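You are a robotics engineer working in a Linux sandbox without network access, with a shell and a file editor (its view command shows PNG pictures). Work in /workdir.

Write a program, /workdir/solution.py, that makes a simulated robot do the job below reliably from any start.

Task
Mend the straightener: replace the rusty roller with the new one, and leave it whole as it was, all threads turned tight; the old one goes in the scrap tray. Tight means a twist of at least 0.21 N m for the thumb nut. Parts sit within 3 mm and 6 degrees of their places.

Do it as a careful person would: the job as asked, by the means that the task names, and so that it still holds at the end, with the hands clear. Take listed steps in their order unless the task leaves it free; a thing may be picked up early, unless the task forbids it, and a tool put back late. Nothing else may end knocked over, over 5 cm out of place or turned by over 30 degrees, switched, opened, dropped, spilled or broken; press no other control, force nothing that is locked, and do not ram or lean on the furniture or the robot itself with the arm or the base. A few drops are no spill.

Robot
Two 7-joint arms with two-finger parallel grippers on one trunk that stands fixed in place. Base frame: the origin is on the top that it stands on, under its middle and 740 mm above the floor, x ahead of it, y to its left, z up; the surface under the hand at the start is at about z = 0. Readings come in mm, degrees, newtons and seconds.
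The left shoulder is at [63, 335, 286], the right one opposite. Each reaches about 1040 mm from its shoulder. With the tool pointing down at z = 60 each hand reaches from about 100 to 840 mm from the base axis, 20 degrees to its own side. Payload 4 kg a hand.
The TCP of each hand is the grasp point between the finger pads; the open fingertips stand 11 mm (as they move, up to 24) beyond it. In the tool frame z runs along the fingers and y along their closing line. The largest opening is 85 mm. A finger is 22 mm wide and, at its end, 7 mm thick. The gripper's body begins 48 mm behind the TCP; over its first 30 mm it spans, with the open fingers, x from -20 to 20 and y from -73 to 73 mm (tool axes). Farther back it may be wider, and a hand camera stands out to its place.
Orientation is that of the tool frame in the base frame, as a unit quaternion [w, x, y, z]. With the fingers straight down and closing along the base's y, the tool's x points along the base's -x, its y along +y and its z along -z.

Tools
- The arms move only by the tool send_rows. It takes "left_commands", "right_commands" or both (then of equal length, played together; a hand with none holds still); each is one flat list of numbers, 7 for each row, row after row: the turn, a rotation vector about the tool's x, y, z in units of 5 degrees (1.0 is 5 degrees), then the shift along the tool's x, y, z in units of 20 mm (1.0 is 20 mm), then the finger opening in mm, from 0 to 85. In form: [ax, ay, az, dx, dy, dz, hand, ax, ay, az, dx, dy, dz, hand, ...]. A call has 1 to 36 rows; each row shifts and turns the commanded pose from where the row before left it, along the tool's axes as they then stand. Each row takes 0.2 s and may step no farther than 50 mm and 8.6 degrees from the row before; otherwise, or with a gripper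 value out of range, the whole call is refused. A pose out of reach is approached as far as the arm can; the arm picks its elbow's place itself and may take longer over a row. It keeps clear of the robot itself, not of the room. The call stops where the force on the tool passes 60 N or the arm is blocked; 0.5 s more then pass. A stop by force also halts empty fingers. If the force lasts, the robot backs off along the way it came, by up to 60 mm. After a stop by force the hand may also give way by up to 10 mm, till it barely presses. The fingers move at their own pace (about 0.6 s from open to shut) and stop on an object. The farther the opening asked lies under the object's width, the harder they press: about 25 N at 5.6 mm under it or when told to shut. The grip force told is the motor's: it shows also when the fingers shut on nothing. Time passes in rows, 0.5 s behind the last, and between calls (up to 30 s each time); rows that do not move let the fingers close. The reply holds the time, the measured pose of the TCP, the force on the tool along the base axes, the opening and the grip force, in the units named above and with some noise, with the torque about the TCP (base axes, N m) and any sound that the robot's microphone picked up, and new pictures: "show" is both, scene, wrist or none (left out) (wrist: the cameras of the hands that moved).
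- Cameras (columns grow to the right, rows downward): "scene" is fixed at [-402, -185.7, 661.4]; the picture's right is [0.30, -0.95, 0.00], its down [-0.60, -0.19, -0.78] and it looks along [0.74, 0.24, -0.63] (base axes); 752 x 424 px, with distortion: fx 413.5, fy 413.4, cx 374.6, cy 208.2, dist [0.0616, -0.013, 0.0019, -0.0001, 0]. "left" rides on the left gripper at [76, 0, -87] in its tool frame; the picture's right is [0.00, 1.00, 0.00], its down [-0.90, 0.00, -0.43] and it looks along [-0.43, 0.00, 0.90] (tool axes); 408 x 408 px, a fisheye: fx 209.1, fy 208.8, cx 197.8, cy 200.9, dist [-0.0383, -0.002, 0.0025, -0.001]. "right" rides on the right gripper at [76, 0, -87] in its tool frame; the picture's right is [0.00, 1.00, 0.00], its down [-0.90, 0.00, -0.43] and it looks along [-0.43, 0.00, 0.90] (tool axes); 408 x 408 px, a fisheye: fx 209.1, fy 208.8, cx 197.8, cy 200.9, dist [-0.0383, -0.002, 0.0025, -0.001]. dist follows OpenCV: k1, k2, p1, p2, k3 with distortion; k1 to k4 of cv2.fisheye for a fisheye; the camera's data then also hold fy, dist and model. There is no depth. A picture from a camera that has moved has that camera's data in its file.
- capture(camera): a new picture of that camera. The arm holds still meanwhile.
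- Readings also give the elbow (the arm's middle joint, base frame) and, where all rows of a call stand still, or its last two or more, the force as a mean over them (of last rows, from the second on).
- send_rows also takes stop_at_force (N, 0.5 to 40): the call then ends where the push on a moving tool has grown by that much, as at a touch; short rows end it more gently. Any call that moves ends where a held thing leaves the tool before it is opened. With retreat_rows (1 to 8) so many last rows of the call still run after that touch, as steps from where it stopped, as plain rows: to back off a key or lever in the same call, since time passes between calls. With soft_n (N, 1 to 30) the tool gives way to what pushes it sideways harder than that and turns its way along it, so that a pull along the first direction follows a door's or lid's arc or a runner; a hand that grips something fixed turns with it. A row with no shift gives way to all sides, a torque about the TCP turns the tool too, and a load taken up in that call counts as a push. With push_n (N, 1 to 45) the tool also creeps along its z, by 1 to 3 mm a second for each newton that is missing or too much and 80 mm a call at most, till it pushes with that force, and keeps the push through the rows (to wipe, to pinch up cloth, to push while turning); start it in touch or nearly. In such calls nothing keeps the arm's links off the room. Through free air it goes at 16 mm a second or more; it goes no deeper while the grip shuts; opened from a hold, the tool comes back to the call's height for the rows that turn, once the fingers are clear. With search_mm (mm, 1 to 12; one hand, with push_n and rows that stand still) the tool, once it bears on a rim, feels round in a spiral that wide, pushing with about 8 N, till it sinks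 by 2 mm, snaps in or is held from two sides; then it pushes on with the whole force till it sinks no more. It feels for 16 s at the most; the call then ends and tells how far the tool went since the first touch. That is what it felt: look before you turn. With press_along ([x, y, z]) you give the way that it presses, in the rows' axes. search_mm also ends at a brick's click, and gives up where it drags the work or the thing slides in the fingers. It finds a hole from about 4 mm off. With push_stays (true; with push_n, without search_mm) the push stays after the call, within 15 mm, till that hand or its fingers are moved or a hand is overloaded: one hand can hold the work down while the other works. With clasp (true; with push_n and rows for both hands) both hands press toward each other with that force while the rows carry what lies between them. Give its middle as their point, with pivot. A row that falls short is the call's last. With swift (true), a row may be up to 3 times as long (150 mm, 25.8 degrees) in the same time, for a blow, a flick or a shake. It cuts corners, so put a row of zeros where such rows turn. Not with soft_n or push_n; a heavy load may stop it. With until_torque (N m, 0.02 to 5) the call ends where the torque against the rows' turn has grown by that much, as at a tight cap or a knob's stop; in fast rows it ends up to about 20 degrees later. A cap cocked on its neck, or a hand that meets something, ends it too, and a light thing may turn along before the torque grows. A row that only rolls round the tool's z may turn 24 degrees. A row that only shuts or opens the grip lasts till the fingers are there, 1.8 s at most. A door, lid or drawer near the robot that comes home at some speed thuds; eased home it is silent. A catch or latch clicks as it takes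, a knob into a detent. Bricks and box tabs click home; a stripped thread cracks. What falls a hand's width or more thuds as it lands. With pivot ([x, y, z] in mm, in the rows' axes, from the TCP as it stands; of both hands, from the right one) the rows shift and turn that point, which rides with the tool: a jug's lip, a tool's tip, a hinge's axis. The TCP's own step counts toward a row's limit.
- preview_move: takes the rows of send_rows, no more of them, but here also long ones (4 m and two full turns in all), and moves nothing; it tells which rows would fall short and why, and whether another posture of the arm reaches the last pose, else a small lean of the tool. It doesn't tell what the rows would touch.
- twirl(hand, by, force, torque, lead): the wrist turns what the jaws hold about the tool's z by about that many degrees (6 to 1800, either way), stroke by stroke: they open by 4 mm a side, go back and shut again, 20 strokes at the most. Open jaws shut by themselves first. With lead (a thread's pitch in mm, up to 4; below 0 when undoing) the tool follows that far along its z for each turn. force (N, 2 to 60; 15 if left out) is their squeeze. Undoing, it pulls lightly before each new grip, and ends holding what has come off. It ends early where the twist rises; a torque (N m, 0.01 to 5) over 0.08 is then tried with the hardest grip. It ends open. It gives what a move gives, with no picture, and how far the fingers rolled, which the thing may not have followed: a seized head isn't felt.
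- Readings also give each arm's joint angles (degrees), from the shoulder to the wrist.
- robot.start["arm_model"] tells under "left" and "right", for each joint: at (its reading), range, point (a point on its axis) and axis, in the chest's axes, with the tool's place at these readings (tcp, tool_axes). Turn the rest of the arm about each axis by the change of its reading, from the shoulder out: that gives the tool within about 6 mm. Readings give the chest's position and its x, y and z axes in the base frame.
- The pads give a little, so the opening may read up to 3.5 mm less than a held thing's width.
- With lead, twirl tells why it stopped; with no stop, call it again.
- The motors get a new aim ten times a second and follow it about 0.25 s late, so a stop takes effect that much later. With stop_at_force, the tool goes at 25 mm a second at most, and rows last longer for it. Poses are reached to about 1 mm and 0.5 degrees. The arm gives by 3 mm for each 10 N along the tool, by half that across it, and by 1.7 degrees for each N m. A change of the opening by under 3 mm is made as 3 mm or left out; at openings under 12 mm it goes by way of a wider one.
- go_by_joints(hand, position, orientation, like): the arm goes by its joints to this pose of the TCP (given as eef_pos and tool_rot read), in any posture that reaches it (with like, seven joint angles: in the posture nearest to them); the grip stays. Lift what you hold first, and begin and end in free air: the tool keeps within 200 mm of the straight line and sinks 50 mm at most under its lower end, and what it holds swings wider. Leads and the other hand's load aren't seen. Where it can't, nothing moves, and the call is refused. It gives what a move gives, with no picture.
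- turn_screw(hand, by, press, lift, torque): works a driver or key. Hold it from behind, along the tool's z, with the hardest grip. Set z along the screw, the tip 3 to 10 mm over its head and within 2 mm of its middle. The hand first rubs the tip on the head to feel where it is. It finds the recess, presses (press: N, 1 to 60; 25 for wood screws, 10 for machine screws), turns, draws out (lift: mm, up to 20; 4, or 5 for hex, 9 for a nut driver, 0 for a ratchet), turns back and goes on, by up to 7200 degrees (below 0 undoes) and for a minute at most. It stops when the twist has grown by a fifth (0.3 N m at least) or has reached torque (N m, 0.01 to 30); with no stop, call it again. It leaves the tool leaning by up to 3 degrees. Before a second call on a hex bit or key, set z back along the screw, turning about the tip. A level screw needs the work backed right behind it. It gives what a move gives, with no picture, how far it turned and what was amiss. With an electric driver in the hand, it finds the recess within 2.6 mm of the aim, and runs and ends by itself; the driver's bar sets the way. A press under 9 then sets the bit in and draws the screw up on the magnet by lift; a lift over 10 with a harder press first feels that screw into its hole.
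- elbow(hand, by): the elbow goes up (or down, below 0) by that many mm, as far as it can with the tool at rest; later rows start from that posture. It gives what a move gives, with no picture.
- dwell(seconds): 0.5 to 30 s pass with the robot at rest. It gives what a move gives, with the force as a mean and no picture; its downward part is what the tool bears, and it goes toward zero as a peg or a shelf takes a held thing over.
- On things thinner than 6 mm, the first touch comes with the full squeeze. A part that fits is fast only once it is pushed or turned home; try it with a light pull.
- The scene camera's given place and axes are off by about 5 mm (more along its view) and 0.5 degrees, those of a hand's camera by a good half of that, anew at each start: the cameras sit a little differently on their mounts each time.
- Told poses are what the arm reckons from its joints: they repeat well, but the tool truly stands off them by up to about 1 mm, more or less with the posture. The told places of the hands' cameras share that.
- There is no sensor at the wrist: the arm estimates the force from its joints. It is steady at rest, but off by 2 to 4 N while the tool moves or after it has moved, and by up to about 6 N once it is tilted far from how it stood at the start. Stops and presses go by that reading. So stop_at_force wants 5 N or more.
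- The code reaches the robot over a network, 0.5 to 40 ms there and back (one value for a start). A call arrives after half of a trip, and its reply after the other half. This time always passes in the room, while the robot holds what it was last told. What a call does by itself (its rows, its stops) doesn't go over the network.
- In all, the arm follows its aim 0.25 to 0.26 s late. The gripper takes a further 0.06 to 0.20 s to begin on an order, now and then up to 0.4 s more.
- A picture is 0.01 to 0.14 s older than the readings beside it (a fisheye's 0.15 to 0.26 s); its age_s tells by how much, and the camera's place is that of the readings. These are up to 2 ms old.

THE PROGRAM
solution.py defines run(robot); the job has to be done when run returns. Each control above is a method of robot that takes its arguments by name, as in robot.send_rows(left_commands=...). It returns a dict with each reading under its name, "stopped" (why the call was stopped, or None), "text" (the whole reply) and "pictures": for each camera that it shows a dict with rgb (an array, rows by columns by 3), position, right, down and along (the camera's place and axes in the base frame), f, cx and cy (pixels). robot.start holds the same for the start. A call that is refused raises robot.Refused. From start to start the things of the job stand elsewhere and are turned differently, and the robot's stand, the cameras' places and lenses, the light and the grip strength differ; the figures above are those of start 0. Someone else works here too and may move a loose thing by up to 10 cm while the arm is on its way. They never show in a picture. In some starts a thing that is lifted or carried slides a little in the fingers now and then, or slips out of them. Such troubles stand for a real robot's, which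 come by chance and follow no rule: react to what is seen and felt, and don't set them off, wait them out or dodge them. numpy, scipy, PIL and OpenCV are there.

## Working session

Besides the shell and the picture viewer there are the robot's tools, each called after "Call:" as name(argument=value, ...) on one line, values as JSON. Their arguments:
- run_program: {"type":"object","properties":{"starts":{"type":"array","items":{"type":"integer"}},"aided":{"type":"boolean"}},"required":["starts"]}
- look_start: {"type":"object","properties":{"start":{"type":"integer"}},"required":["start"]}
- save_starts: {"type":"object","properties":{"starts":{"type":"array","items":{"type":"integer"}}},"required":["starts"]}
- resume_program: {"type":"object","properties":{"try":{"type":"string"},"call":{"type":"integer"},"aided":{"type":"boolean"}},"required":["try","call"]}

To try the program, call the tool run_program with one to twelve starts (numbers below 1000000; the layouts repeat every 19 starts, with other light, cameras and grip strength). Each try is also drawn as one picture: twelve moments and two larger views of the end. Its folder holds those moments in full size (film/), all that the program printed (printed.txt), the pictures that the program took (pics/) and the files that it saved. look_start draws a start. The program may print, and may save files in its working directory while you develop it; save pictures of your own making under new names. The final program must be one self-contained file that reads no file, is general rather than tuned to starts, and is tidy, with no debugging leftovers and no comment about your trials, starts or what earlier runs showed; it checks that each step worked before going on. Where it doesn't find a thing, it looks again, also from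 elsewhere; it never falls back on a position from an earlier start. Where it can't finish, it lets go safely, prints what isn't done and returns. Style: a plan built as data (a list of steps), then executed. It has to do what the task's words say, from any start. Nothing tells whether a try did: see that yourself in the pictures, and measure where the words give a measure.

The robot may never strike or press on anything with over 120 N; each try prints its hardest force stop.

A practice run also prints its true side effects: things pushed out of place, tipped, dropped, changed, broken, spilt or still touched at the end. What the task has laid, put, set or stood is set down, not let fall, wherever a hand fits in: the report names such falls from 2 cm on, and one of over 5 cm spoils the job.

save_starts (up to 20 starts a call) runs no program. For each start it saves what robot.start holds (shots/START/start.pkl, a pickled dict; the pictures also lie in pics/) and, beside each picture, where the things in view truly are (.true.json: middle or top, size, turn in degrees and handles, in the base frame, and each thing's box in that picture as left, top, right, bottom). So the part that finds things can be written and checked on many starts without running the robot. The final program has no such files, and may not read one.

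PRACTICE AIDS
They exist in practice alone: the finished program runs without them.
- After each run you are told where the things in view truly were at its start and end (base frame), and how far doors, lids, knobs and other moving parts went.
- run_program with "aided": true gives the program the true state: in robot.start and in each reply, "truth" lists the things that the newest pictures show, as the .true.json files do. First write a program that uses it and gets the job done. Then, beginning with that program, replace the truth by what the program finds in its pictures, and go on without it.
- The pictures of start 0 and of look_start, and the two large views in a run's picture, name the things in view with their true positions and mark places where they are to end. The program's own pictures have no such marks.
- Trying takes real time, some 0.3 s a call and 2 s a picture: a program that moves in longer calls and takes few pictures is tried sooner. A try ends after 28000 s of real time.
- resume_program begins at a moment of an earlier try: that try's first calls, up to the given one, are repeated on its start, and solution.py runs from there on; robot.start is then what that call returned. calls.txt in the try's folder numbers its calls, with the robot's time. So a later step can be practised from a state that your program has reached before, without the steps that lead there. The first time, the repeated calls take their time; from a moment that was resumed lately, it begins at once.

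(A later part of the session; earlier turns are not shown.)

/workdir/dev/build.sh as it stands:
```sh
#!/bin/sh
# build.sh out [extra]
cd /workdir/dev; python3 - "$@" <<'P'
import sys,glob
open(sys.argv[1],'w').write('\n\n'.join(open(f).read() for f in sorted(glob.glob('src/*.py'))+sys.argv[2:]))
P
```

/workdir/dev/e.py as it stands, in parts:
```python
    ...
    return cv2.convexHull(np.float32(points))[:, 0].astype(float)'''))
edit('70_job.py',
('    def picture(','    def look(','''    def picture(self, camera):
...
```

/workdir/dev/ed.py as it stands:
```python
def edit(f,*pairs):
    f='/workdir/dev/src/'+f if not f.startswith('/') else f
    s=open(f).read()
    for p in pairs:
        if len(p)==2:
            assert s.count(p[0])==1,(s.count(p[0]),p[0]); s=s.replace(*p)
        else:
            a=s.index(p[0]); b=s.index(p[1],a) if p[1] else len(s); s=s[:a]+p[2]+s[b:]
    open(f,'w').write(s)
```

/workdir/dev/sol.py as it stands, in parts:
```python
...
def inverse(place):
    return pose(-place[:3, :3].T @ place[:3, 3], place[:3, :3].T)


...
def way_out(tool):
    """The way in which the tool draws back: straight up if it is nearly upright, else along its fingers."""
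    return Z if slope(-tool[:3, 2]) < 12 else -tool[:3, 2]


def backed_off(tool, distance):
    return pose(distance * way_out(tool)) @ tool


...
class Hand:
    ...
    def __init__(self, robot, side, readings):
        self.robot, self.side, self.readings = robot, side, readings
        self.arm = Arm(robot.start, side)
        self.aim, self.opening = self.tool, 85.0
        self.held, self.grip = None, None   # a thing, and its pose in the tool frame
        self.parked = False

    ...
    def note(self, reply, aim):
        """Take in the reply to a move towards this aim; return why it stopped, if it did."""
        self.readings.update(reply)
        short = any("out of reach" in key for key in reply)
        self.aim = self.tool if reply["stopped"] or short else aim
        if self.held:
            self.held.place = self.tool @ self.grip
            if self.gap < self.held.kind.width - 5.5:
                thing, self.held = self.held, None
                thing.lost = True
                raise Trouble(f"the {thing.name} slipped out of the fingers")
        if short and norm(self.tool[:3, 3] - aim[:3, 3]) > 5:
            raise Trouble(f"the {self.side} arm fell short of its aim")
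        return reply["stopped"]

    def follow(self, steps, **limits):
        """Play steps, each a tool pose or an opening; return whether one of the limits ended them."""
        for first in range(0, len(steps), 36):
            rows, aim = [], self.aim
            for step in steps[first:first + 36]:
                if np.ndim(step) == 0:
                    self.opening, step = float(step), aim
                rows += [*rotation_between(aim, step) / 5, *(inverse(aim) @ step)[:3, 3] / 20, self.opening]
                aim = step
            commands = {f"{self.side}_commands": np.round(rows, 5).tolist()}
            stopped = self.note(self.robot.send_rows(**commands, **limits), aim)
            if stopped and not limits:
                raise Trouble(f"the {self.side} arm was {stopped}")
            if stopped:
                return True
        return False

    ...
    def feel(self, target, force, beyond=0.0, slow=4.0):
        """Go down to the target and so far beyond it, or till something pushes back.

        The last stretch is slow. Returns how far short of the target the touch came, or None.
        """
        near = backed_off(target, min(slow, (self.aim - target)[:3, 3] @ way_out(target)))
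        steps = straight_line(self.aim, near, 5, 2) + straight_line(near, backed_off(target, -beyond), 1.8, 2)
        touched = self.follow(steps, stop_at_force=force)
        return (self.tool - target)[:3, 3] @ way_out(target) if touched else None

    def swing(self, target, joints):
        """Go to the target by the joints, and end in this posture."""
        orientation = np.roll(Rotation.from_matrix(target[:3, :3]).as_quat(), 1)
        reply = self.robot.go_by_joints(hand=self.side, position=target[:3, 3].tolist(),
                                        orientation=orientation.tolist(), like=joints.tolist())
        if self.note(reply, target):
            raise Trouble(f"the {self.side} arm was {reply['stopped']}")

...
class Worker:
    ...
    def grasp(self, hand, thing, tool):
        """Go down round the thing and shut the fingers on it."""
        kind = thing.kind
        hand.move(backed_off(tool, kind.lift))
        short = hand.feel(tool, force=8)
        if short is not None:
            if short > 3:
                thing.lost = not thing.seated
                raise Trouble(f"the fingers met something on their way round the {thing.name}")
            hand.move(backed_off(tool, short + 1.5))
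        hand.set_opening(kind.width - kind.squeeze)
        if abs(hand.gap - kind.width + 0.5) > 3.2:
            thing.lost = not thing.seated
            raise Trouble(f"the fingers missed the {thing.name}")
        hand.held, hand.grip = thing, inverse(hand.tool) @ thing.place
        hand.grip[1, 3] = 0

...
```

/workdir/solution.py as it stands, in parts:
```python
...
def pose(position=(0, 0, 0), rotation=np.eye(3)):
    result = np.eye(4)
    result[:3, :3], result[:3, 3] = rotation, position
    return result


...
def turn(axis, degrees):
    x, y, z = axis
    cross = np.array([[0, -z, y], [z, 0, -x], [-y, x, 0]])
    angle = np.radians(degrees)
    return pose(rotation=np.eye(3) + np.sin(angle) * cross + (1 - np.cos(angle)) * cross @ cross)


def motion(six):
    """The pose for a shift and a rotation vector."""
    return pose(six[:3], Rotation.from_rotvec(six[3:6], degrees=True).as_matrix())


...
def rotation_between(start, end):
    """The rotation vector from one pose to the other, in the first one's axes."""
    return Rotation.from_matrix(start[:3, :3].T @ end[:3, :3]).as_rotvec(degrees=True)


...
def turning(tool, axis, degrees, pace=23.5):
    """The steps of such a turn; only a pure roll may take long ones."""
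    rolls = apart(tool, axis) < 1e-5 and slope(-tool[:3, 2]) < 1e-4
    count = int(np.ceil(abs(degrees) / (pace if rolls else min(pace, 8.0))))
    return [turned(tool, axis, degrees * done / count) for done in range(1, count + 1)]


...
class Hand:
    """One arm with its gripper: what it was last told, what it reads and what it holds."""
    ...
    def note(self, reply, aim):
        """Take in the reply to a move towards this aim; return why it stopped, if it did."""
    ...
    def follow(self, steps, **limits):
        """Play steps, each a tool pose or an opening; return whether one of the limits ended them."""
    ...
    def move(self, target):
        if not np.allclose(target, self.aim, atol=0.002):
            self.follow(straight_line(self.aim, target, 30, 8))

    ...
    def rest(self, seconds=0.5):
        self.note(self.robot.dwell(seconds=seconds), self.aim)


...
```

```bash
cd /workdir/dev && awk '/STEP take off the first washer/,0' ../runs/014_start13/printed.txt | cut -c1-170 | sed 's/grip_anew<unscrew/GA/; s/unscrew<run/U/' | head -130
```

```text
STEP take off the first washer
  #70 164.7 l se set_opening<take [248.0, 39.8, 64.7] [-1.9, -2.3, -1.0] 0.17 38.4 [57, 29, -1, 124, 1, 27, 36] 
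  #71 166.0 l se move<go [247.3, 40.4, 123.7] [-1.8, -0.4, -0.7] 0.17 38.4 [56, 21, -1, 121, 1, 38, 36] 
  #72 168.7 l go go<travel [165.2, -29.6, 123.6] [-0.9, -1.8, -0.1] 0.25 38.4 [74, 24, 1, 115, 0, 41, -2] 
  #73 169.4 l se move<go [165.3, -30.1, 115.8] [-1.7, -1.1, 0.4] 0.1 38.4 [74, 25, 1, 116, 0, 40, -2] 
  shot 14 left approach<take<take_off<run
    near black moved [ 0.32 -0.04  0.  ] sure 0.94
    sight first washer True [165.96 -29.88  61.2 ] err [-0.04 -0.88  0.2 ] tilt 0
  #76 171.1 l se move<grasp [166.0, -30.1, 115.7] [-0.2, -2.0, -1.2] 0.07 38.4 [74, 25, 1, 116, 0, 40, -2] 
  #77 173.4 l se feel<grasp [165.7, -30.4, 86.0] [-1.2, -1.9, 0.3] 0.18 38.4 [74, 28, 1, 117, 0, 34, -2] 
  #78 174.5 l se set_opening<grasp [165.7, -30.4, 86.1] [-1.2, -1.8, 0.5] 0.18 23.9 [74, 28, 1, 117, 0, 34, -2] 
  shot 15 left measure_grip<take<take_off<run
    near black moved [-0.18 -0.11  0.  ] sure 0.74
  #81 177.3 l se lift<take [166.1, -30.2, 116.6] [-0.7, -0.4, 0.2] 0.21 23.9 [74, 25, 0, 116, 0, 40, -3] 
  #82 178.3 l se move<go [166.1, -29.8, 124.4] [-2.3, -1.1, -0.9] 0.26 23.9 [74, 24, 0, 115, 0, 41, -3] 
  #83 180.6 l go go<travel [280.5, -63.6, 123.5] [-1.9, -0.7, -1.1] 0.18 23.9 [60, 32, 0, 101, 0, 48, -35] 
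  #84 181.7 l se move<go [280.5, -63.7, 48.0] [-1.1, -0.7, -2.9] 0.27 23.9 [60, 39, 0, 104, 1, 36, -35] 
  shot 16 left measure_grip<hover<set_down<take_off
    near black moved [ 0.15 -0.19  0.  ] sure 0.69
  #87 185.6 l se feel<set_down [281.1, -64.2, 18.7] [-1.7, -0.7, 0.4] 0.22 23.9 [60, 43, 0, 105, 1, 32, -35] {'stopped': "stopped in row 11 (left hand): touch"}
    short 0.10
  #88 187.1 l se release<set_down [281.0, -64.1, 49.0] [-0.9, -1.3, -0.9] 0.27 38.4 [60, 39, 0, 104, 1, 37, -35] 
  shot 17 left release<set_down<take_off<run
    near black moved [ 1.17 -0.5   0.  ] sure 0.89
    sight first washer True [281.17 -64.5   -6.3 ] err [ 1.17 -0.5   0.7 ] tilt 0
STEP unscrew the second nut
  #91 189.3 l se set_opening<unscrew [280.9, -64.1, 48.7] [-0.8, -1.2, -0.9] 0.27 46.4 [60, 39, 0, 104, 1, 37, -35] 
  #92 190.7 l se move<go [280.3, -63.9, 124.0] [-1.3, -0.6, -2.1] 0.2 46.4 [60, 32, -1, 101, 1, 48, -35] 
  #93 195.4 l go go<travel [125.7, -249.0, 139.6] [-1.2, -0.6, -1.0] 0.27 46.4 [81, 42, 2, 76, -10, 58, -114] 
  #94 196.9 l se U [124.7, -247.5, 139.5] [-1.3, -1.5, 0.1] 0.29 46.4 [89, 40, 12, 81, -14, 53, -149] 
  shot 18 left U<run<<module>
  #97 200.4 l se U [126.9, -249.4, 139.7] [-1.6, -0.3, -0.9] 0.26 46.4 [75, 47, -9, 68, -1, 66, -81] 
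  shot 19 left U<run<<module>
    nut [ 0.11 -0.02 -0.64]
  #100 202.6 l se move<grasp [126.7, -249.1, 138.6] [-2.2, 0.1, -1.3] 0.2 46.4 [75, 47, -9, 69, -2, 66, -82] 
  #101 205.3 l se feel<grasp [126.1, -249.2, 97.9] [-1.0, -0.2, -1.4] 0.23 46.4 [75, 49, -9, 71, -1, 61, -81] 
  #102 206.4 l se set_opening<grasp [126.5, -249.7, 99.6] [-2.5, 0.0, 1.1] 0.14 31.9 [75, 49, -9, 71, -1, 61, -81] 
  #103 209.1 l se U [124.7, -247.7, 100.1] [-1.2, -1.0, -9.9] 0.28 31.9 [89, 43, 13, 83, -16, 48, -146] 
  #104 213.2 l se GA [127.2, -249.9, 98.9] [-1.3, 0.3, -0.6] 0.26 32.8 [75, 49, -8, 71, -2, 61, -81] 
  #105 215.9 l se U [124.9, -246.8, 99.3] [-1.4, -3.7, -8.9] 0.23 32.8 [89, 43, 12, 84, -16, 47, -147] 
  #106 220.2 l se GA [126.9, -249.6, 99.7] [-1.1, -1.3, 0.0] 0.22 31.9 [75, 49, -9, 71, -1, 61, -81] 
  #107 222.9 l se U [124.9, -246.8, 99.8] [-1.4, -2.8, -11.5] 0.27 31.9 [90, 43, 13, 84, -16, 47, -146] 
  #108 227.0 l se GA [127.7, -249.6, 100.2] [0.3, -3.4, 0.2] 0.22 32.8 [74, 49, -10, 71, -1, 61, -81] 
  #109 229.8 l se U [124.8, -246.2, 100.3] [-2.0, -4.1, -5.9] 0.42 32.8 [89, 43, 12, 84, -16, 47, -147] 
  #110 234.2 l se GA [127.8, -249.8, 100.1] [0.5, -2.1, -1.6] 0.25 31.9 [74, 49, -10, 71, 0, 61, -82] 
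  #111 236.9 l se U [125.1, -246.1, 100.5] [-1.7, -3.7, -6.1] 0.28 31.9 [88, 43, 11, 84, -15, 47, -147] 
  #112 241.2 l se GA [128.2, -249.5, 100.6] [-0.3, -2.6, -0.3] 0.34 32.8 [74, 49, -10, 71, -1, 61, -82] 
  #113 243.9 l se U [125.1, -245.7, 100.8] [-3.4, -1.7, -8.1] 0.18 32.8 [88, 43, 11, 84, -14, 47, -148] 
  #114 248.6 l se GA [128.2, -249.5, 100.9] [-1.7, -3.1, -1.8] 0.13 31.9 [74, 49, -10, 71, 0, 61, -82] 
  #115 251.2 l se U [125.0, -245.7, 101.2] [-3.4, -3.6, -7.0] 0.33 31.9 [89, 43, 12, 84, -15, 47, -147] 
  #116 255.4 l se GA [128.5, -249.8, 101.5] [-0.8, -2.8, 0.6] 0.22 32.8 [74, 49, -11, 71, 0, 61, -82] 
  #117 258.1 l se U [124.8, -245.7, 101.6] [-2.1, -2.5, -6.6] 0.28 32.8 [88, 43, 11, 84, -15, 47, -147] 
  #118 262.2 l se GA [129.3, -249.5, 101.0] [0.0, -5.0, 0.2] 0.24 31.9 [73, 49, -11, 71, 1, 61, -82] 
  #119 264.9 l se U [125.2, -245.2, 101.2] [-2.7, -4.2, -7.7] 0.29 31.9 [88, 43, 11, 84, -14, 47, -148] 
  #120 269.5 l se GA [129.5, -249.7, 101.7] [-0.6, -4.1, -0.2] 0.36 32.8 [73, 49, -12, 71, 1, 61, -83] 
  #121 272.2 l se U [125.4, -244.7, 101.8] [-4.1, -2.0, -7.9] 0.22 32.8 [88, 43, 10, 84, -14, 47, -148] 
  #122 276.6 l se GA [129.1, -249.5, 102.0] [-1.6, -4.5, 0.0] 0.18 31.9 [73, 49, -12, 71, 2, 61, -83] 
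  #123 279.3 l se U [125.5, -244.7, 102.5] [-3.4, -4.9, -7.1] 0.1 31.9 [88, 43, 10, 84, -13, 47, -148] 
  #124 283.4 l se GA [130.6, -249.4, 102.5] [-1.4, -3.8, -1.0] 0.44 32.8 [72, 49, -13, 71, 2, 61, -83] 
  #125 286.1 l se U [125.6, -243.6, 102.7] [-5.7, -0.5, -8.1] 0.17 32.8 [88, 42, 10, 84, -13, 47, -149] 
  #126 290.4 l se GA [130.4, -249.4, 103.0] [-0.1, -5.5, -0.8] 0.21 31.9 [72, 49, -13, 71, 2, 61, -83] 
  #127 293.1 l se U [125.6, -243.6, 103.4] [-2.7, -2.5, -8.4] 0.35 31.9 [87, 42, 9, 84, -13, 47, -149] 
  #128 297.9 l se GA [130.8, -249.5, 103.4] [-0.2, -5.2, -1.2] 0.26 32.8 [72, 49, -13, 71, 2, 61, -83] 
  #129 300.6 l se U [125.7, -243.7, 103.7] [-5.3, -1.1, -6.2] 0.35 32.8 [87, 42, 9, 84, -12, 47, -149] 
  #130 305.2 l se GA [131.2, -249.4, 102.8] [-0.5, -6.9, 0.0] 0.26 31.9 [72, 49, -13, 71, 2, 61, -83] 
  #131 307.9 l se U [125.8, -242.8, 103.4] [-5.7, -0.7, -7.1] 0.33 31.9 [87, 42, 9, 84, -12, 47, -149] 
  #132 312.8 l se GA [131.5, -249.5, 103.9] [-0.5, -5.7, 0.2] 0.27 32.8 [72, 49, -14, 71, 3, 61, -83] 
  #133 315.5 l se U [125.9, -242.8, 104.2] [-5.5, -0.3, -6.6] 0.19 32.8 [87, 42, 9, 84, -12, 47, -149] 
  #134 320.1 l se GA [131.8, -249.6, 104.5] [-0.4, -5.6, -1.0] 0.16 31.9 [72, 49, -14, 71, 3, 61, -83] 
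  #135 322.8 l se U [126.2, -242.3, 104.4] [-4.7, 0.6, -5.0] 0.26 31.9 [86, 42, 7, 84, -11, 47, -150] 
  #136 326.9 l se GA [132.5, -249.1, 104.2] [0.5, -8.5, -1.0] 0.31 32.8 [72, 49, -14, 71, 3, 61, -84] 
  #137 329.6 l se U [126.2, -242.1, 104.6] [-5.5, -1.6, -5.4] 0.13 32.8 [86, 42, 7, 84, -10, 47, -150] 
  #138 334.0 l se GA [132.9, -249.3, 105.2] [0.2, -9.3, -0.7] 0.29 31.9 [71, 49, -14, 71, 3, 61, -84] 
  #139 336.7 l se U [126.1, -241.0, 105.6] [-5.3, 1.3, -3.9] 0.28 31.9 [86, 42, 7, 84, -10, 47, -151] 
  #140 340.8 l se GA [133.2, -249.4, 105.2] [0.7, -7.3, -0.3] 0.34 32.8 [71, 49, -14, 71, 3, 61, -84] 
  #141 343.5 l se U [126.4, -241.2, 105.4] [-6.8, 1.6, -5.9] 0.19 32.8 [86, 42, 6, 84, -10, 47, -151] 
  #142 347.6 l se GA [133.3, -249.2, 105.2] [0.2, -8.2, -0.8] 0.31 31.9 [71, 49, -15, 71, 4, 61, -84] 
  #143 350.3 l se U [126.2, -240.9, 105.5] [-6.3, 0.4, -4.0] 0.07 31.9 [86, 42, 7, 85, -10, 47, -150] 
  #144 354.4 l se GA [133.5, -249.2, 105.6] [-0.7, -7.5, -0.9] 0.27 32.8 [70, 49, -16, 71, 5, 61, -85] 
  #145 357.1 l se U [126.5, -240.8, 106.1] [-8.6, 1.8, -4.4] 0.18 32.8 [86, 42, 6, 85, -10, 47, -150] 
  #146 361.4 l se GA [133.6, -249.3, 106.5] [-0.7, -9.4, -1.6] 0.25 31.9 [70, 49, -16, 71, 5, 61, -85] 
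  #147 364.1 l se U [126.6, -240.8, 106.9] [-6.0, 2.4, -3.3] -0.05 31.5 [86, 42, 7, 85, -10, 47, -150] 
  #148 368.2 l se GA [133.7, -249.2, 106.8] [-0.4, -13.7, 0.1] 0.35 32.8 [70, 49, -17, 71, 6, 61, -86] 
  #149 370.9 l se U [126.7, -240.8, 106.9] [-6.7, -0.4, -2.2] 0.2 32.8 [85, 42, 6, 85, -9, 47, -151] 
  #150 375.5 l se GA [134.7, -249.3, 106.9] [1.0, -11.3, -1.4] 0.36 31.9 [70, 49, -17, 71, 6, 61, -85] 
  #151 378.2 l se U [126.8, -239.8, 107.1] [-8.0, 3.0, -2.1] 0.17 31.9 [85, 42, 6, 85, -9, 47, -151] 
  #152 382.4 l se GA [135.0, -249.0, 107.3] [0.5, -9.7, -0.6] 0.31 32.8 [70, 49, -17, 71, 6, 61, -85] 
  #153 385.1 l se U [126.8, -239.4, 107.6] [-9.3, 2.7, -1.7] 0.2 32.8 [85, 42, 6, 85, -9, 47, -151] 
  #154 389.2 l se GA [135.4, -249.0, 107.9] [0.5, -12.9, 0.0] 0.42 31.9 [70, 49, -17, 71, 6, 61, -85] 
  #155 391.9 l se U [126.8, -239.1, 108.4] [-7.9, 0.7, -1.0] 0.09 31.9 [84, 42, 4, 85, -8, 47, -152] 
  #156 396.0 l se GA [135.6, -249.3, 108.1] [0.6, -10.8, -0.1] 0.25 32.8 [70, 49, -17, 71, 5, 61, -85] 
  #157 398.7 l se U [127.1, -239.0, 108.5] [-7.2, 1.6, -2.0] 0.1 32.8 [84, 42, 5, 85, -8, 47, -152] 
  #158 402.8 l se GA [136.1, -249.2, 108.2] [-0.9, -13.5, 0.3] 0.46 31.9 [69, 49, -18, 71, 6, 61, -86] 
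  #159 405.5 l se U [128.2, -238.5, 110.3] [-8.4, 3.3, -0.1] 0.19 31.9 [83, 42, 3, 84, -8, 48, -152] 
  #160 409.6 l se GA [136.5, -248.2, 110.0] [-0.9, -7.0, -0.1] 0.29 33.2 [68, 49, -19, 71, 7, 61, -86] 
  #161 412.3 l se U [128.1, -237.4, 110.9] [-8.0, 2.4, -0.5] 0.24 32.8 [83, 42, 3, 84, -8, 48, -152] 
  #162 416.6 l se GA [135.9, -248.0, 110.8] [-1.0, -9.4, 2.1] 0.22 32.3 [68, 49, -19, 71, 7, 62, -86] 
  #163 419.3 l se U [134.3, -239.5, 112.1] [-2.0, -1.0, -0.9] 0.35 32.3 [83, 41, 3, 84, -8, 48, -152] 
  #164 423.5 l se GA [138.6, -249.2, 118.9] [1.5, -6.9, 13.0] 0.4 24.8 [68, 48, -19, 71, 6, 62, -85] 
Traceback (most recent call last):
  File "solution.py", line 1617, in run
    try: _run(_Spy(robot))
         ~~~~^^^^^^^^^^^^^
  File "solution.py", line 1550, in run
    action(mechanic, *arguments)
    ~~~~~~^^^^^^^^^^^^^^^^^^^^^^
  File "solution.py", line 1400, in unscrew
    self.grip_anew(hand, nut, start, sweep)
    ~~~~~~~~~~~~~~^^^^^^^^^^^^^^^^^^^^^^^^^
  File "solution.py", line 1409, in grip_anew
    raise Trouble(f"the {nut.name} is gone from its stud")
<run_path>.Trouble: the second nut is gone from its stud

                                                                                                                                                                          
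cpu 12.1
```

```bash
cd /workdir/dev && cat > probe.py <<'E'
def run(robot):
    np.set_printoptions(suppress=True,precision=2)
    h=Hand(robot,'left',dict(robot.start))
    for row,n in (([0,0,1.6,0.75,0,0,85],10),([0,0,-1.6,-0.75,0,0,85],10),([0,1,1,0,0.5,0.3,85],5),([0,-1,-1,0,-0.5,-0.3,85],5)):
        h.rest(); T=h.tool
        h.note(robot.send_rows(left_commands=row*n),T); h.rest()
        R=motion([0,0,0,*np.array(row[:3])*5]); Rh=motion([0,0,0,*np.array(row[:3])*2.5]); S=pose(np.array(row[3:6])*20)
        for name,M in (('shift first',S@R),('turn first',R@S),('mid',Rh@S@Rh)):
            E=T@np.linalg.matrix_power(M,n); print(name,(h.tool-E)[:3,3],rotation_between(E,h.tool))
E
./build.sh ../solution.py probe.py
```

```text
(no output)
```

Call:
run_program(starts=[7], aided=true)

```text
start 7: the program ran to its end; ended at 16 s after 12 calls; force stops 0; side effects: none; picture: runs/015_start7/film.png
truly, at the start (base frame, mm): roller middle [488.0, -43.0, 31.0], turned 176.0 degrees; roller middle [414.0, -38.0, 31.0], turned 176.0 degrees; roller middle [340.0, -32.0, 31.0], turned 176.0 degrees; roller middle [282.0, 95.0, 11.0], turned -90.0 degrees; roller middle [380.0, 9.0, 31.0], turned 176.0 degrees; bridge plate middle [415.0, -16.0, 72.0], turned 176.0 degrees; black washer middle [529.0, -2.0, 66.0], turned 176.0 degrees; black washer middle [305.0, 14.0, 66.0], turned 176.0 degrees; thumb nut middle [529.0, -2.0, 84.0], turned -174.0 degrees; thumb nut middle [305.0, 14.0, 85.0], turned 103.0 degrees; rusty roller middle [454.0, 3.0, 31.0], turned 176.0 degrees; scrap top [721.0, -143.0, 0.0], turned -148.0 degrees; leaflet middle [387.0, -250.0, 128.0], turned 171.0 degrees
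truly, at the end (base frame, mm): roller middle [488.0, -43.0, 31.0], turned 176.0 degrees; roller middle [414.0, -38.0, 31.0], turned 176.0 degrees; roller middle [340.0, -32.0, 31.0], turned 176.0 degrees; roller middle [282.0, 95.0, 11.0], turned -90.0 degrees; roller middle [380.0, 9.0, 31.0], turned 176.0 degrees; bridge plate middle [415.0, -16.0, 72.0], turned 176.0 degrees; black washer middle [529.0, -2.0, 66.0], turned 176.0 degrees; black washer middle [305.0, 14.0, 66.0], turned 176.0 degrees; thumb nut middle [529.0, -2.0, 84.0], turned -174.0 degrees; thumb nut middle [305.0, 14.0, 85.0], turned 103.0 degrees; rusty roller middle [454.0, 3.0, 31.0], turned 176.0 degrees; scrap top [721.0, -143.0, 0.0], turned -148.0 degrees; leaflet middle [387.0, -250.0, 128.0], turned 171.0 degrees
shift first [-0.08  0.36  0.  ] [-0.07 -0.09 -0.14]
turn first [-12.47 -14.42   0.  ] [-0.07 -0.09 -0.14]
mid [-6.02 -7.25  0.  ] [-0.07 -0.09 -0.14]
shift first [-0.26 -0.93 -0.78] [-0.19  0.09  0.02]
turn first [-12.62 -15.73  -0.78] [-0.19  0.09  0.02]
mid [-6.7  -8.11 -0.78] [-0.19  0.09  0.02]
shift first [0.4  0.18 0.45] [0.23 0.21 0.12]
turn first [-1.24  0.55  0.82] [0.23 0.21 0.12]
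mid [-0.43  0.35  0.62] [0.23 0.21 0.12]
shift first [-1.09 -0.03 -0.27] [ 0.19 -0.18  0.08]
turn first [-2.73  0.34  0.1 ] [ 0.19 -0.18  0.08]
mid [-1.9   0.17 -0.07] [ 0.19 -0.18  0.08]
```

```bash
cd /workdir/dev && sed -n 103,105p ../runs/014_start13/calls.txt | cut -c1-600; cat > probe.py <<'E'
def run(robot):
    np.set_printoptions(suppress=True,precision=2)
    h=Hand(robot,'left',dict(robot.start))
    for d,k in ((0.001,6),(0.004,2),(-0.014,2)):
        h.rest(); T=h.tool
        for _ in range(k): h.note(robot.send_rows(left_commands=[0,0,0,d,0,0,85]*36),T)
        h.rest(); print(d,d*36*20*k,(h.tool-T)[:3,3])
    h.aim=h.tool
    start=h.aim@turn(Y,-8); h.move(start); axis=pose(start[:3,3]+[2.25,0,0]); h.rest(); T=h.tool
    for i in range(6):
        h.follow(turning(start,axis,-80)); end=h.aim
        h.follow(turning(end,axis,80)); h.rest(); print((h.tool-T)[:3,3],rotation_between(T,h.tool))
E
./build.sh ../solution.py probe.py
```

```text
103 209.1 s send_rows
104 213.2 s send_rows
105 215.9 s send_rows
```

Call:
run_program(starts=[7], aided=true)

```text
start 7: the program crashed; ended at 91 s after 22 calls; force stops 0; side effects: none; picture: runs/016_start7/film.png
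truly, at the start (base frame, mm): roller middle [488.0, -43.0, 31.0], turned 176.0 degrees; roller middle [414.0, -38.0, 31.0], turned 176.0 degrees; roller middle [340.0, -32.0, 31.0], turned 176.0 degrees; roller middle [282.0, 95.0, 11.0], turned -90.0 degrees; roller middle [380.0, 9.0, 31.0], turned 176.0 degrees; bridge plate middle [415.0, -16.0, 72.0], turned 176.0 degrees; black washer middle [529.0, -2.0, 66.0], turned 176.0 degrees; black washer middle [305.0, 14.0, 66.0], turned 176.0 degrees; thumb nut middle [529.0, -2.0, 84.0], turned -174.0 degrees; thumb nut middle [305.0, 14.0, 85.0], turned 103.0 degrees; rusty roller middle [454.0, 3.0, 31.0], turned 176.0 degrees; scrap top [721.0, -143.0, 0.0], turned -148.0 degrees; leaflet middle [387.0, -250.0, 128.0], turned 171.0 degrees
truly, at the end (base frame, mm): roller middle [488.0, -43.0, 31.0], turned 176.0 degrees; roller middle [414.0, -38.0, 31.0], turned 176.0 degrees; roller middle [340.0, -32.0, 31.0], turned 176.0 degrees; roller middle [282.0, 95.0, 11.0], turned -90.0 degrees; roller middle [380.0, 9.0, 31.0], turned 176.0 degrees; bridge plate middle [415.0, -16.0, 72.0], turned 176.0 degrees; black washer middle [529.0, -2.0, 66.0], turned 176.0 degrees; black washer middle [305.0, 14.0, 66.0], turned 176.0 degrees; thumb nut middle [529.0, -2.0, 84.0], turned -174.0 degrees; thumb nut middle [305.0, 14.0, 85.0], turned 103.0 degrees; rusty roller middle [454.0, 3.0, 31.0], turned 176.0 degrees; scrap top [721.0, -143.0, 0.0], turned -148.0 degrees; leaflet middle [387.0, -250.0, 128.0], turned 171.0 degrees
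0.001 4.32 [0. 0. 0.]
0.004 5.760000000000001 [-7.3 -0.1 -0.4]
-0.014 -20.16 [21.7 -0.1 -0.1]
[ 0.6 -1.6 -0.1] [ -1.71   0.07 -11.15]
Traceback (most recent call last):
  File "solution.py", line 1563, in run
    h.follow(turning(start,axis,-80)); end=h.aim
    ~~~~~~~~^^^^^^^^^^^^^^^^^^^^^^^^^
  File "solution.py", line 809, in follow
    stopped = self.note(self.robot.send_rows(**commands, **limits), aim)
                        ~~~~~~~~~~~~~~~~~~~~^^^^^^^^^^^^^^^^^^^^^^
Refused: row 1 steps farther than a row can; nothing moved
```

```bash
cd /workdir/dev && python3 - <<'E'
from ed import edit
edit('50_hand.py',
('''        self.aim, self.opening = self.tool, 85.0
''','''        self.aim = self.commanded = self.tool
        self.opening = 85.0
'''),
('''        self.aim = self.tool if reply["stopped"] or short else aim
''','''        self.aim = aim
        if reply["stopped"] or short:
            self.aim = self.commanded = self.tool
'''),
('''    def follow(''','''    def row_to(self, target):
        """The next row. The robot takes whole tenths of a mm, so each row makes up for the last one's rounding."""
        six = np.round([*(inverse(self.commanded) @ target)[:3, 3], *rotation_between(self.commanded, target)], 1)
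        if abs(six[5]) > 8.4:
            six[:5] = 0
        self.commanded = self.commanded @ motion(six)
        return [*six[3:] / 5, *six[:3] / 20, self.opening]

    def follow('''),
('''                rows += [*rotation_between(aim, step) / 5, *(inverse(aim) @ step)[:3, 3] / 20, self.opening]
''','''                rows += self.row_to(step)
'''),
('''        touched = self.follow(steps, stop_at_force=force)
        return (self.tool - target)[:3, 3] @ way_out(target) if touched else None
''','''        if not self.follow(steps, stop_at_force=force):
            return None
        short = (self.tool - target)[:3, 3] @ way_out(target)
        self.aim = self.commanded = backed_off(target, short)
        return short
'''),
('''        near = backed_off(target, min(slow, (self.aim - target)[:3, 3] @ way_out(target)))
''','''        above = (self.aim - target)[:3, 3] @ way_out(target)
        self.move(backed_off(target, above))
        near = backed_off(target, min(slow, above))
'''),
('''        if self.note(reply, target):''','''        self.commanded = target
        if self.note(reply, target):'''))
edit('70_job.py',('''        hand.move(backed_off(tool, kind.lift))
        short = hand.feel''','''        short = hand.feel'''))
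E
./build.sh sol.py; grep -E "STEP|shot|near|sight|short|found|frame|^\[" ../runs/014_start7/printed.txt | cut -c1-150 | sed 's/<run<run.*//; s/<run$//' | tail -n +22 | paste -sd' ' | sed 's/ *shot/\nshot/g; s/STEP/\nSTEP/g; s/  */ /g'; python3 show.py size=380 014_start7 42:new 41:new 40:new 39:new 38:rus 37:rus 36:rus 35:rus 34:col 33:col 32:col 31:col 30 29:pl 28:pl
```

```text
shot 12 right measure_grip<hover<set_down<unscrew near black moved [-0.35 0.1 0. ] sure 0.66 short -0.65
shot 13 right release<set_down<unscrew near black moved [-0.36 -0.38 0. ] sure 0.80 sight first nut True [591.64 -80.38 -4.1 ] err [ 0.64 -0.38 -0.1 ] tilt 0 
STEP take off the first washer
shot 14 right approach<take<take_off near black moved [ 0.04 -0.23 0. ] sure 0.93 sight first washer True [528.65 -2.63 63.4 ] err [-0.35 -0.63 -0.6 ] tilt 1
shot 15 right measure_grip<take<take_off near black moved [ 0.14 -0.62 0. ] sure 0.68
shot 16 right measure_grip<hover<set_down<take_off near black moved [-0.15 0.26 0. ] sure 0.75 short -0.10
shot 17 right release<set_down<take_off near black moved [0.59 0.37 0. ] sure 0.73 sight first washer True [ 512.59 -119.63 -4.1 ] err [ 0.59 0.37 -0.1 ] tilt 0 
STEP unscrew the second nut
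shot 18 right unscrew
shot 19 right unscrew
shot 20 right measure_grip<hover<set_down<unscrew near black moved [-0.24 -0.11 0. ] sure 0.71 short -0.80
shot 21 right release<set_down<unscrew near black moved [ 1.45 -1.15 0. ] sure 0.90 sight second nut True [217.45 30.85 -4.1 ] err [ 0.45 -0.15 -0.1 ] tilt 0 
STEP take off the second washer
shot 22 right approach<take<take_off near black moved [ 0.43 -0.82 0. ] sure 0.88 sight second washer True [305.67 13.58 63.4 ] err [ 0.67 -0.42 -0.6 ] tilt 1
shot 23 right measure_grip<take<take_off near black moved [-0.16 0.1 0. ] sure 0.67
shot 24 right measure_grip<hover<set_down<take_off near black moved [-0.13 -0.08 0. ] sure 0.79 short -0.40
shot 25 right release<set_down<take_off near black moved [0.61 0. 0. ] sure 0.84 sight second washer True [200.61 128. -4.1 ] err [-0.39 0. -0.1 ] tilt 0 
STEP take off the plate
shot 26 right approach<take<take_off near yellow moved [ 0.1 -0.26 0. ] sure 0.93 sight plate True [415.38 -16.2 55.4 ] err [ 0.38 -0.2 0.4 ] tilt 1
shot 27 right measure_grip<take<take_off near yellow moved [0.12 0.33 0. ] sure 0.94
shot 28 right measure_grip<hover<set_down<take_off near yellow moved [ 0.05 -0.43 0. ] sure 0.93 short 0.30
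shot 29 right release<set_down<take_off near yellow moved [ 1.44 -0.24 0. ] sure 0.93 sight plate True [481.44 95.76 -4.1 ] err [ 0.44 -0.24 -0.1 ] tilt 0 
STEP find the rusty roller
shot 30 right find_rust [np.float64(0.9420006573200226), np.float64(0.019608497619628906), np.float64(-0.05437348410487175), np.float64(0.11656888015568256), np.float64(-0.01 
STEP take off its collar
shot 31 right approach<take<take_off near yellow moved [-2.33 0.24 0. ] sure 0.70 sight collar True [451.49 3.46 45.9 ] err [-2.51 0.46 -0.1 ] tilt 0
shot 32 right measure_grip<take<take_off near yellow moved [2.88 0.68 0. ] sure 0.34
shot 33 right measure_grip<hover<set_down<take_off near yellow moved [1.77 2.42 0. ] sure 0.67 short 0.00
shot 34 right release<set_down<take_off near yellow moved [0.23 0.37 0. ] sure 0.89 sight collar True [432.23 184.37 -4.1 ] err [ 0.23 0.37 -0.1 ] tilt 0 
STEP put the rusty roller in the scrap tray
shot 35 right approach<take<fetch<scrap near rust moved [ 0.8 -0.55 0. ] sure 0.66 sight rusty roller True [454.63 2.68 15.9 ] err [ 0.63 -0.32 -0.1 ] tilt 0
shot 36 right measure_grip<take<fetch<scrap near rust moved [-0.53 -0.5 0. ] sure 0.29
shot 37 right measure_grip<hover<scrap near rust moved [-0.48 -0.28 0. ] sure 0.52 near red moved [-0.71 2.07 0. ] sure 0.57 sight tray True [ 720.48 -143.47 -4.1 ] short -0.10
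shot 38 right release<scrap near rust moved [0.8 0.13 0. ] sure 0.80 sight rusty roller True [ 722. -145.41 -0.1 ] err [-0. -0.41 -0.1 ] tilt 0 
STEP fit the new roller
shot 39 right approach<take<fetch<fit near steel moved [ 2.5 -0.67 0. ] sure 0.67 sight new roller True [281.61 95.25 -4.1 ] err [-0.39 0.25 -0.1 ] tilt 0
shot 40 right measure_grip<take<fetch<fit near steel moved [0.23 0.49 0. ] sure 0.60
shot 41 right measure_grip<hover<fit near steel moved [-0.03 -0.18 0. ] sure 0.55 short -0.00
shot 42 right release<fit near steel moved [-0.06 1.02 0. ] sure 0.45 sight new roller False [454.63 2.68 15.9 ] err [ 0.63 -1.32 -0.1 ] tilt 0
```

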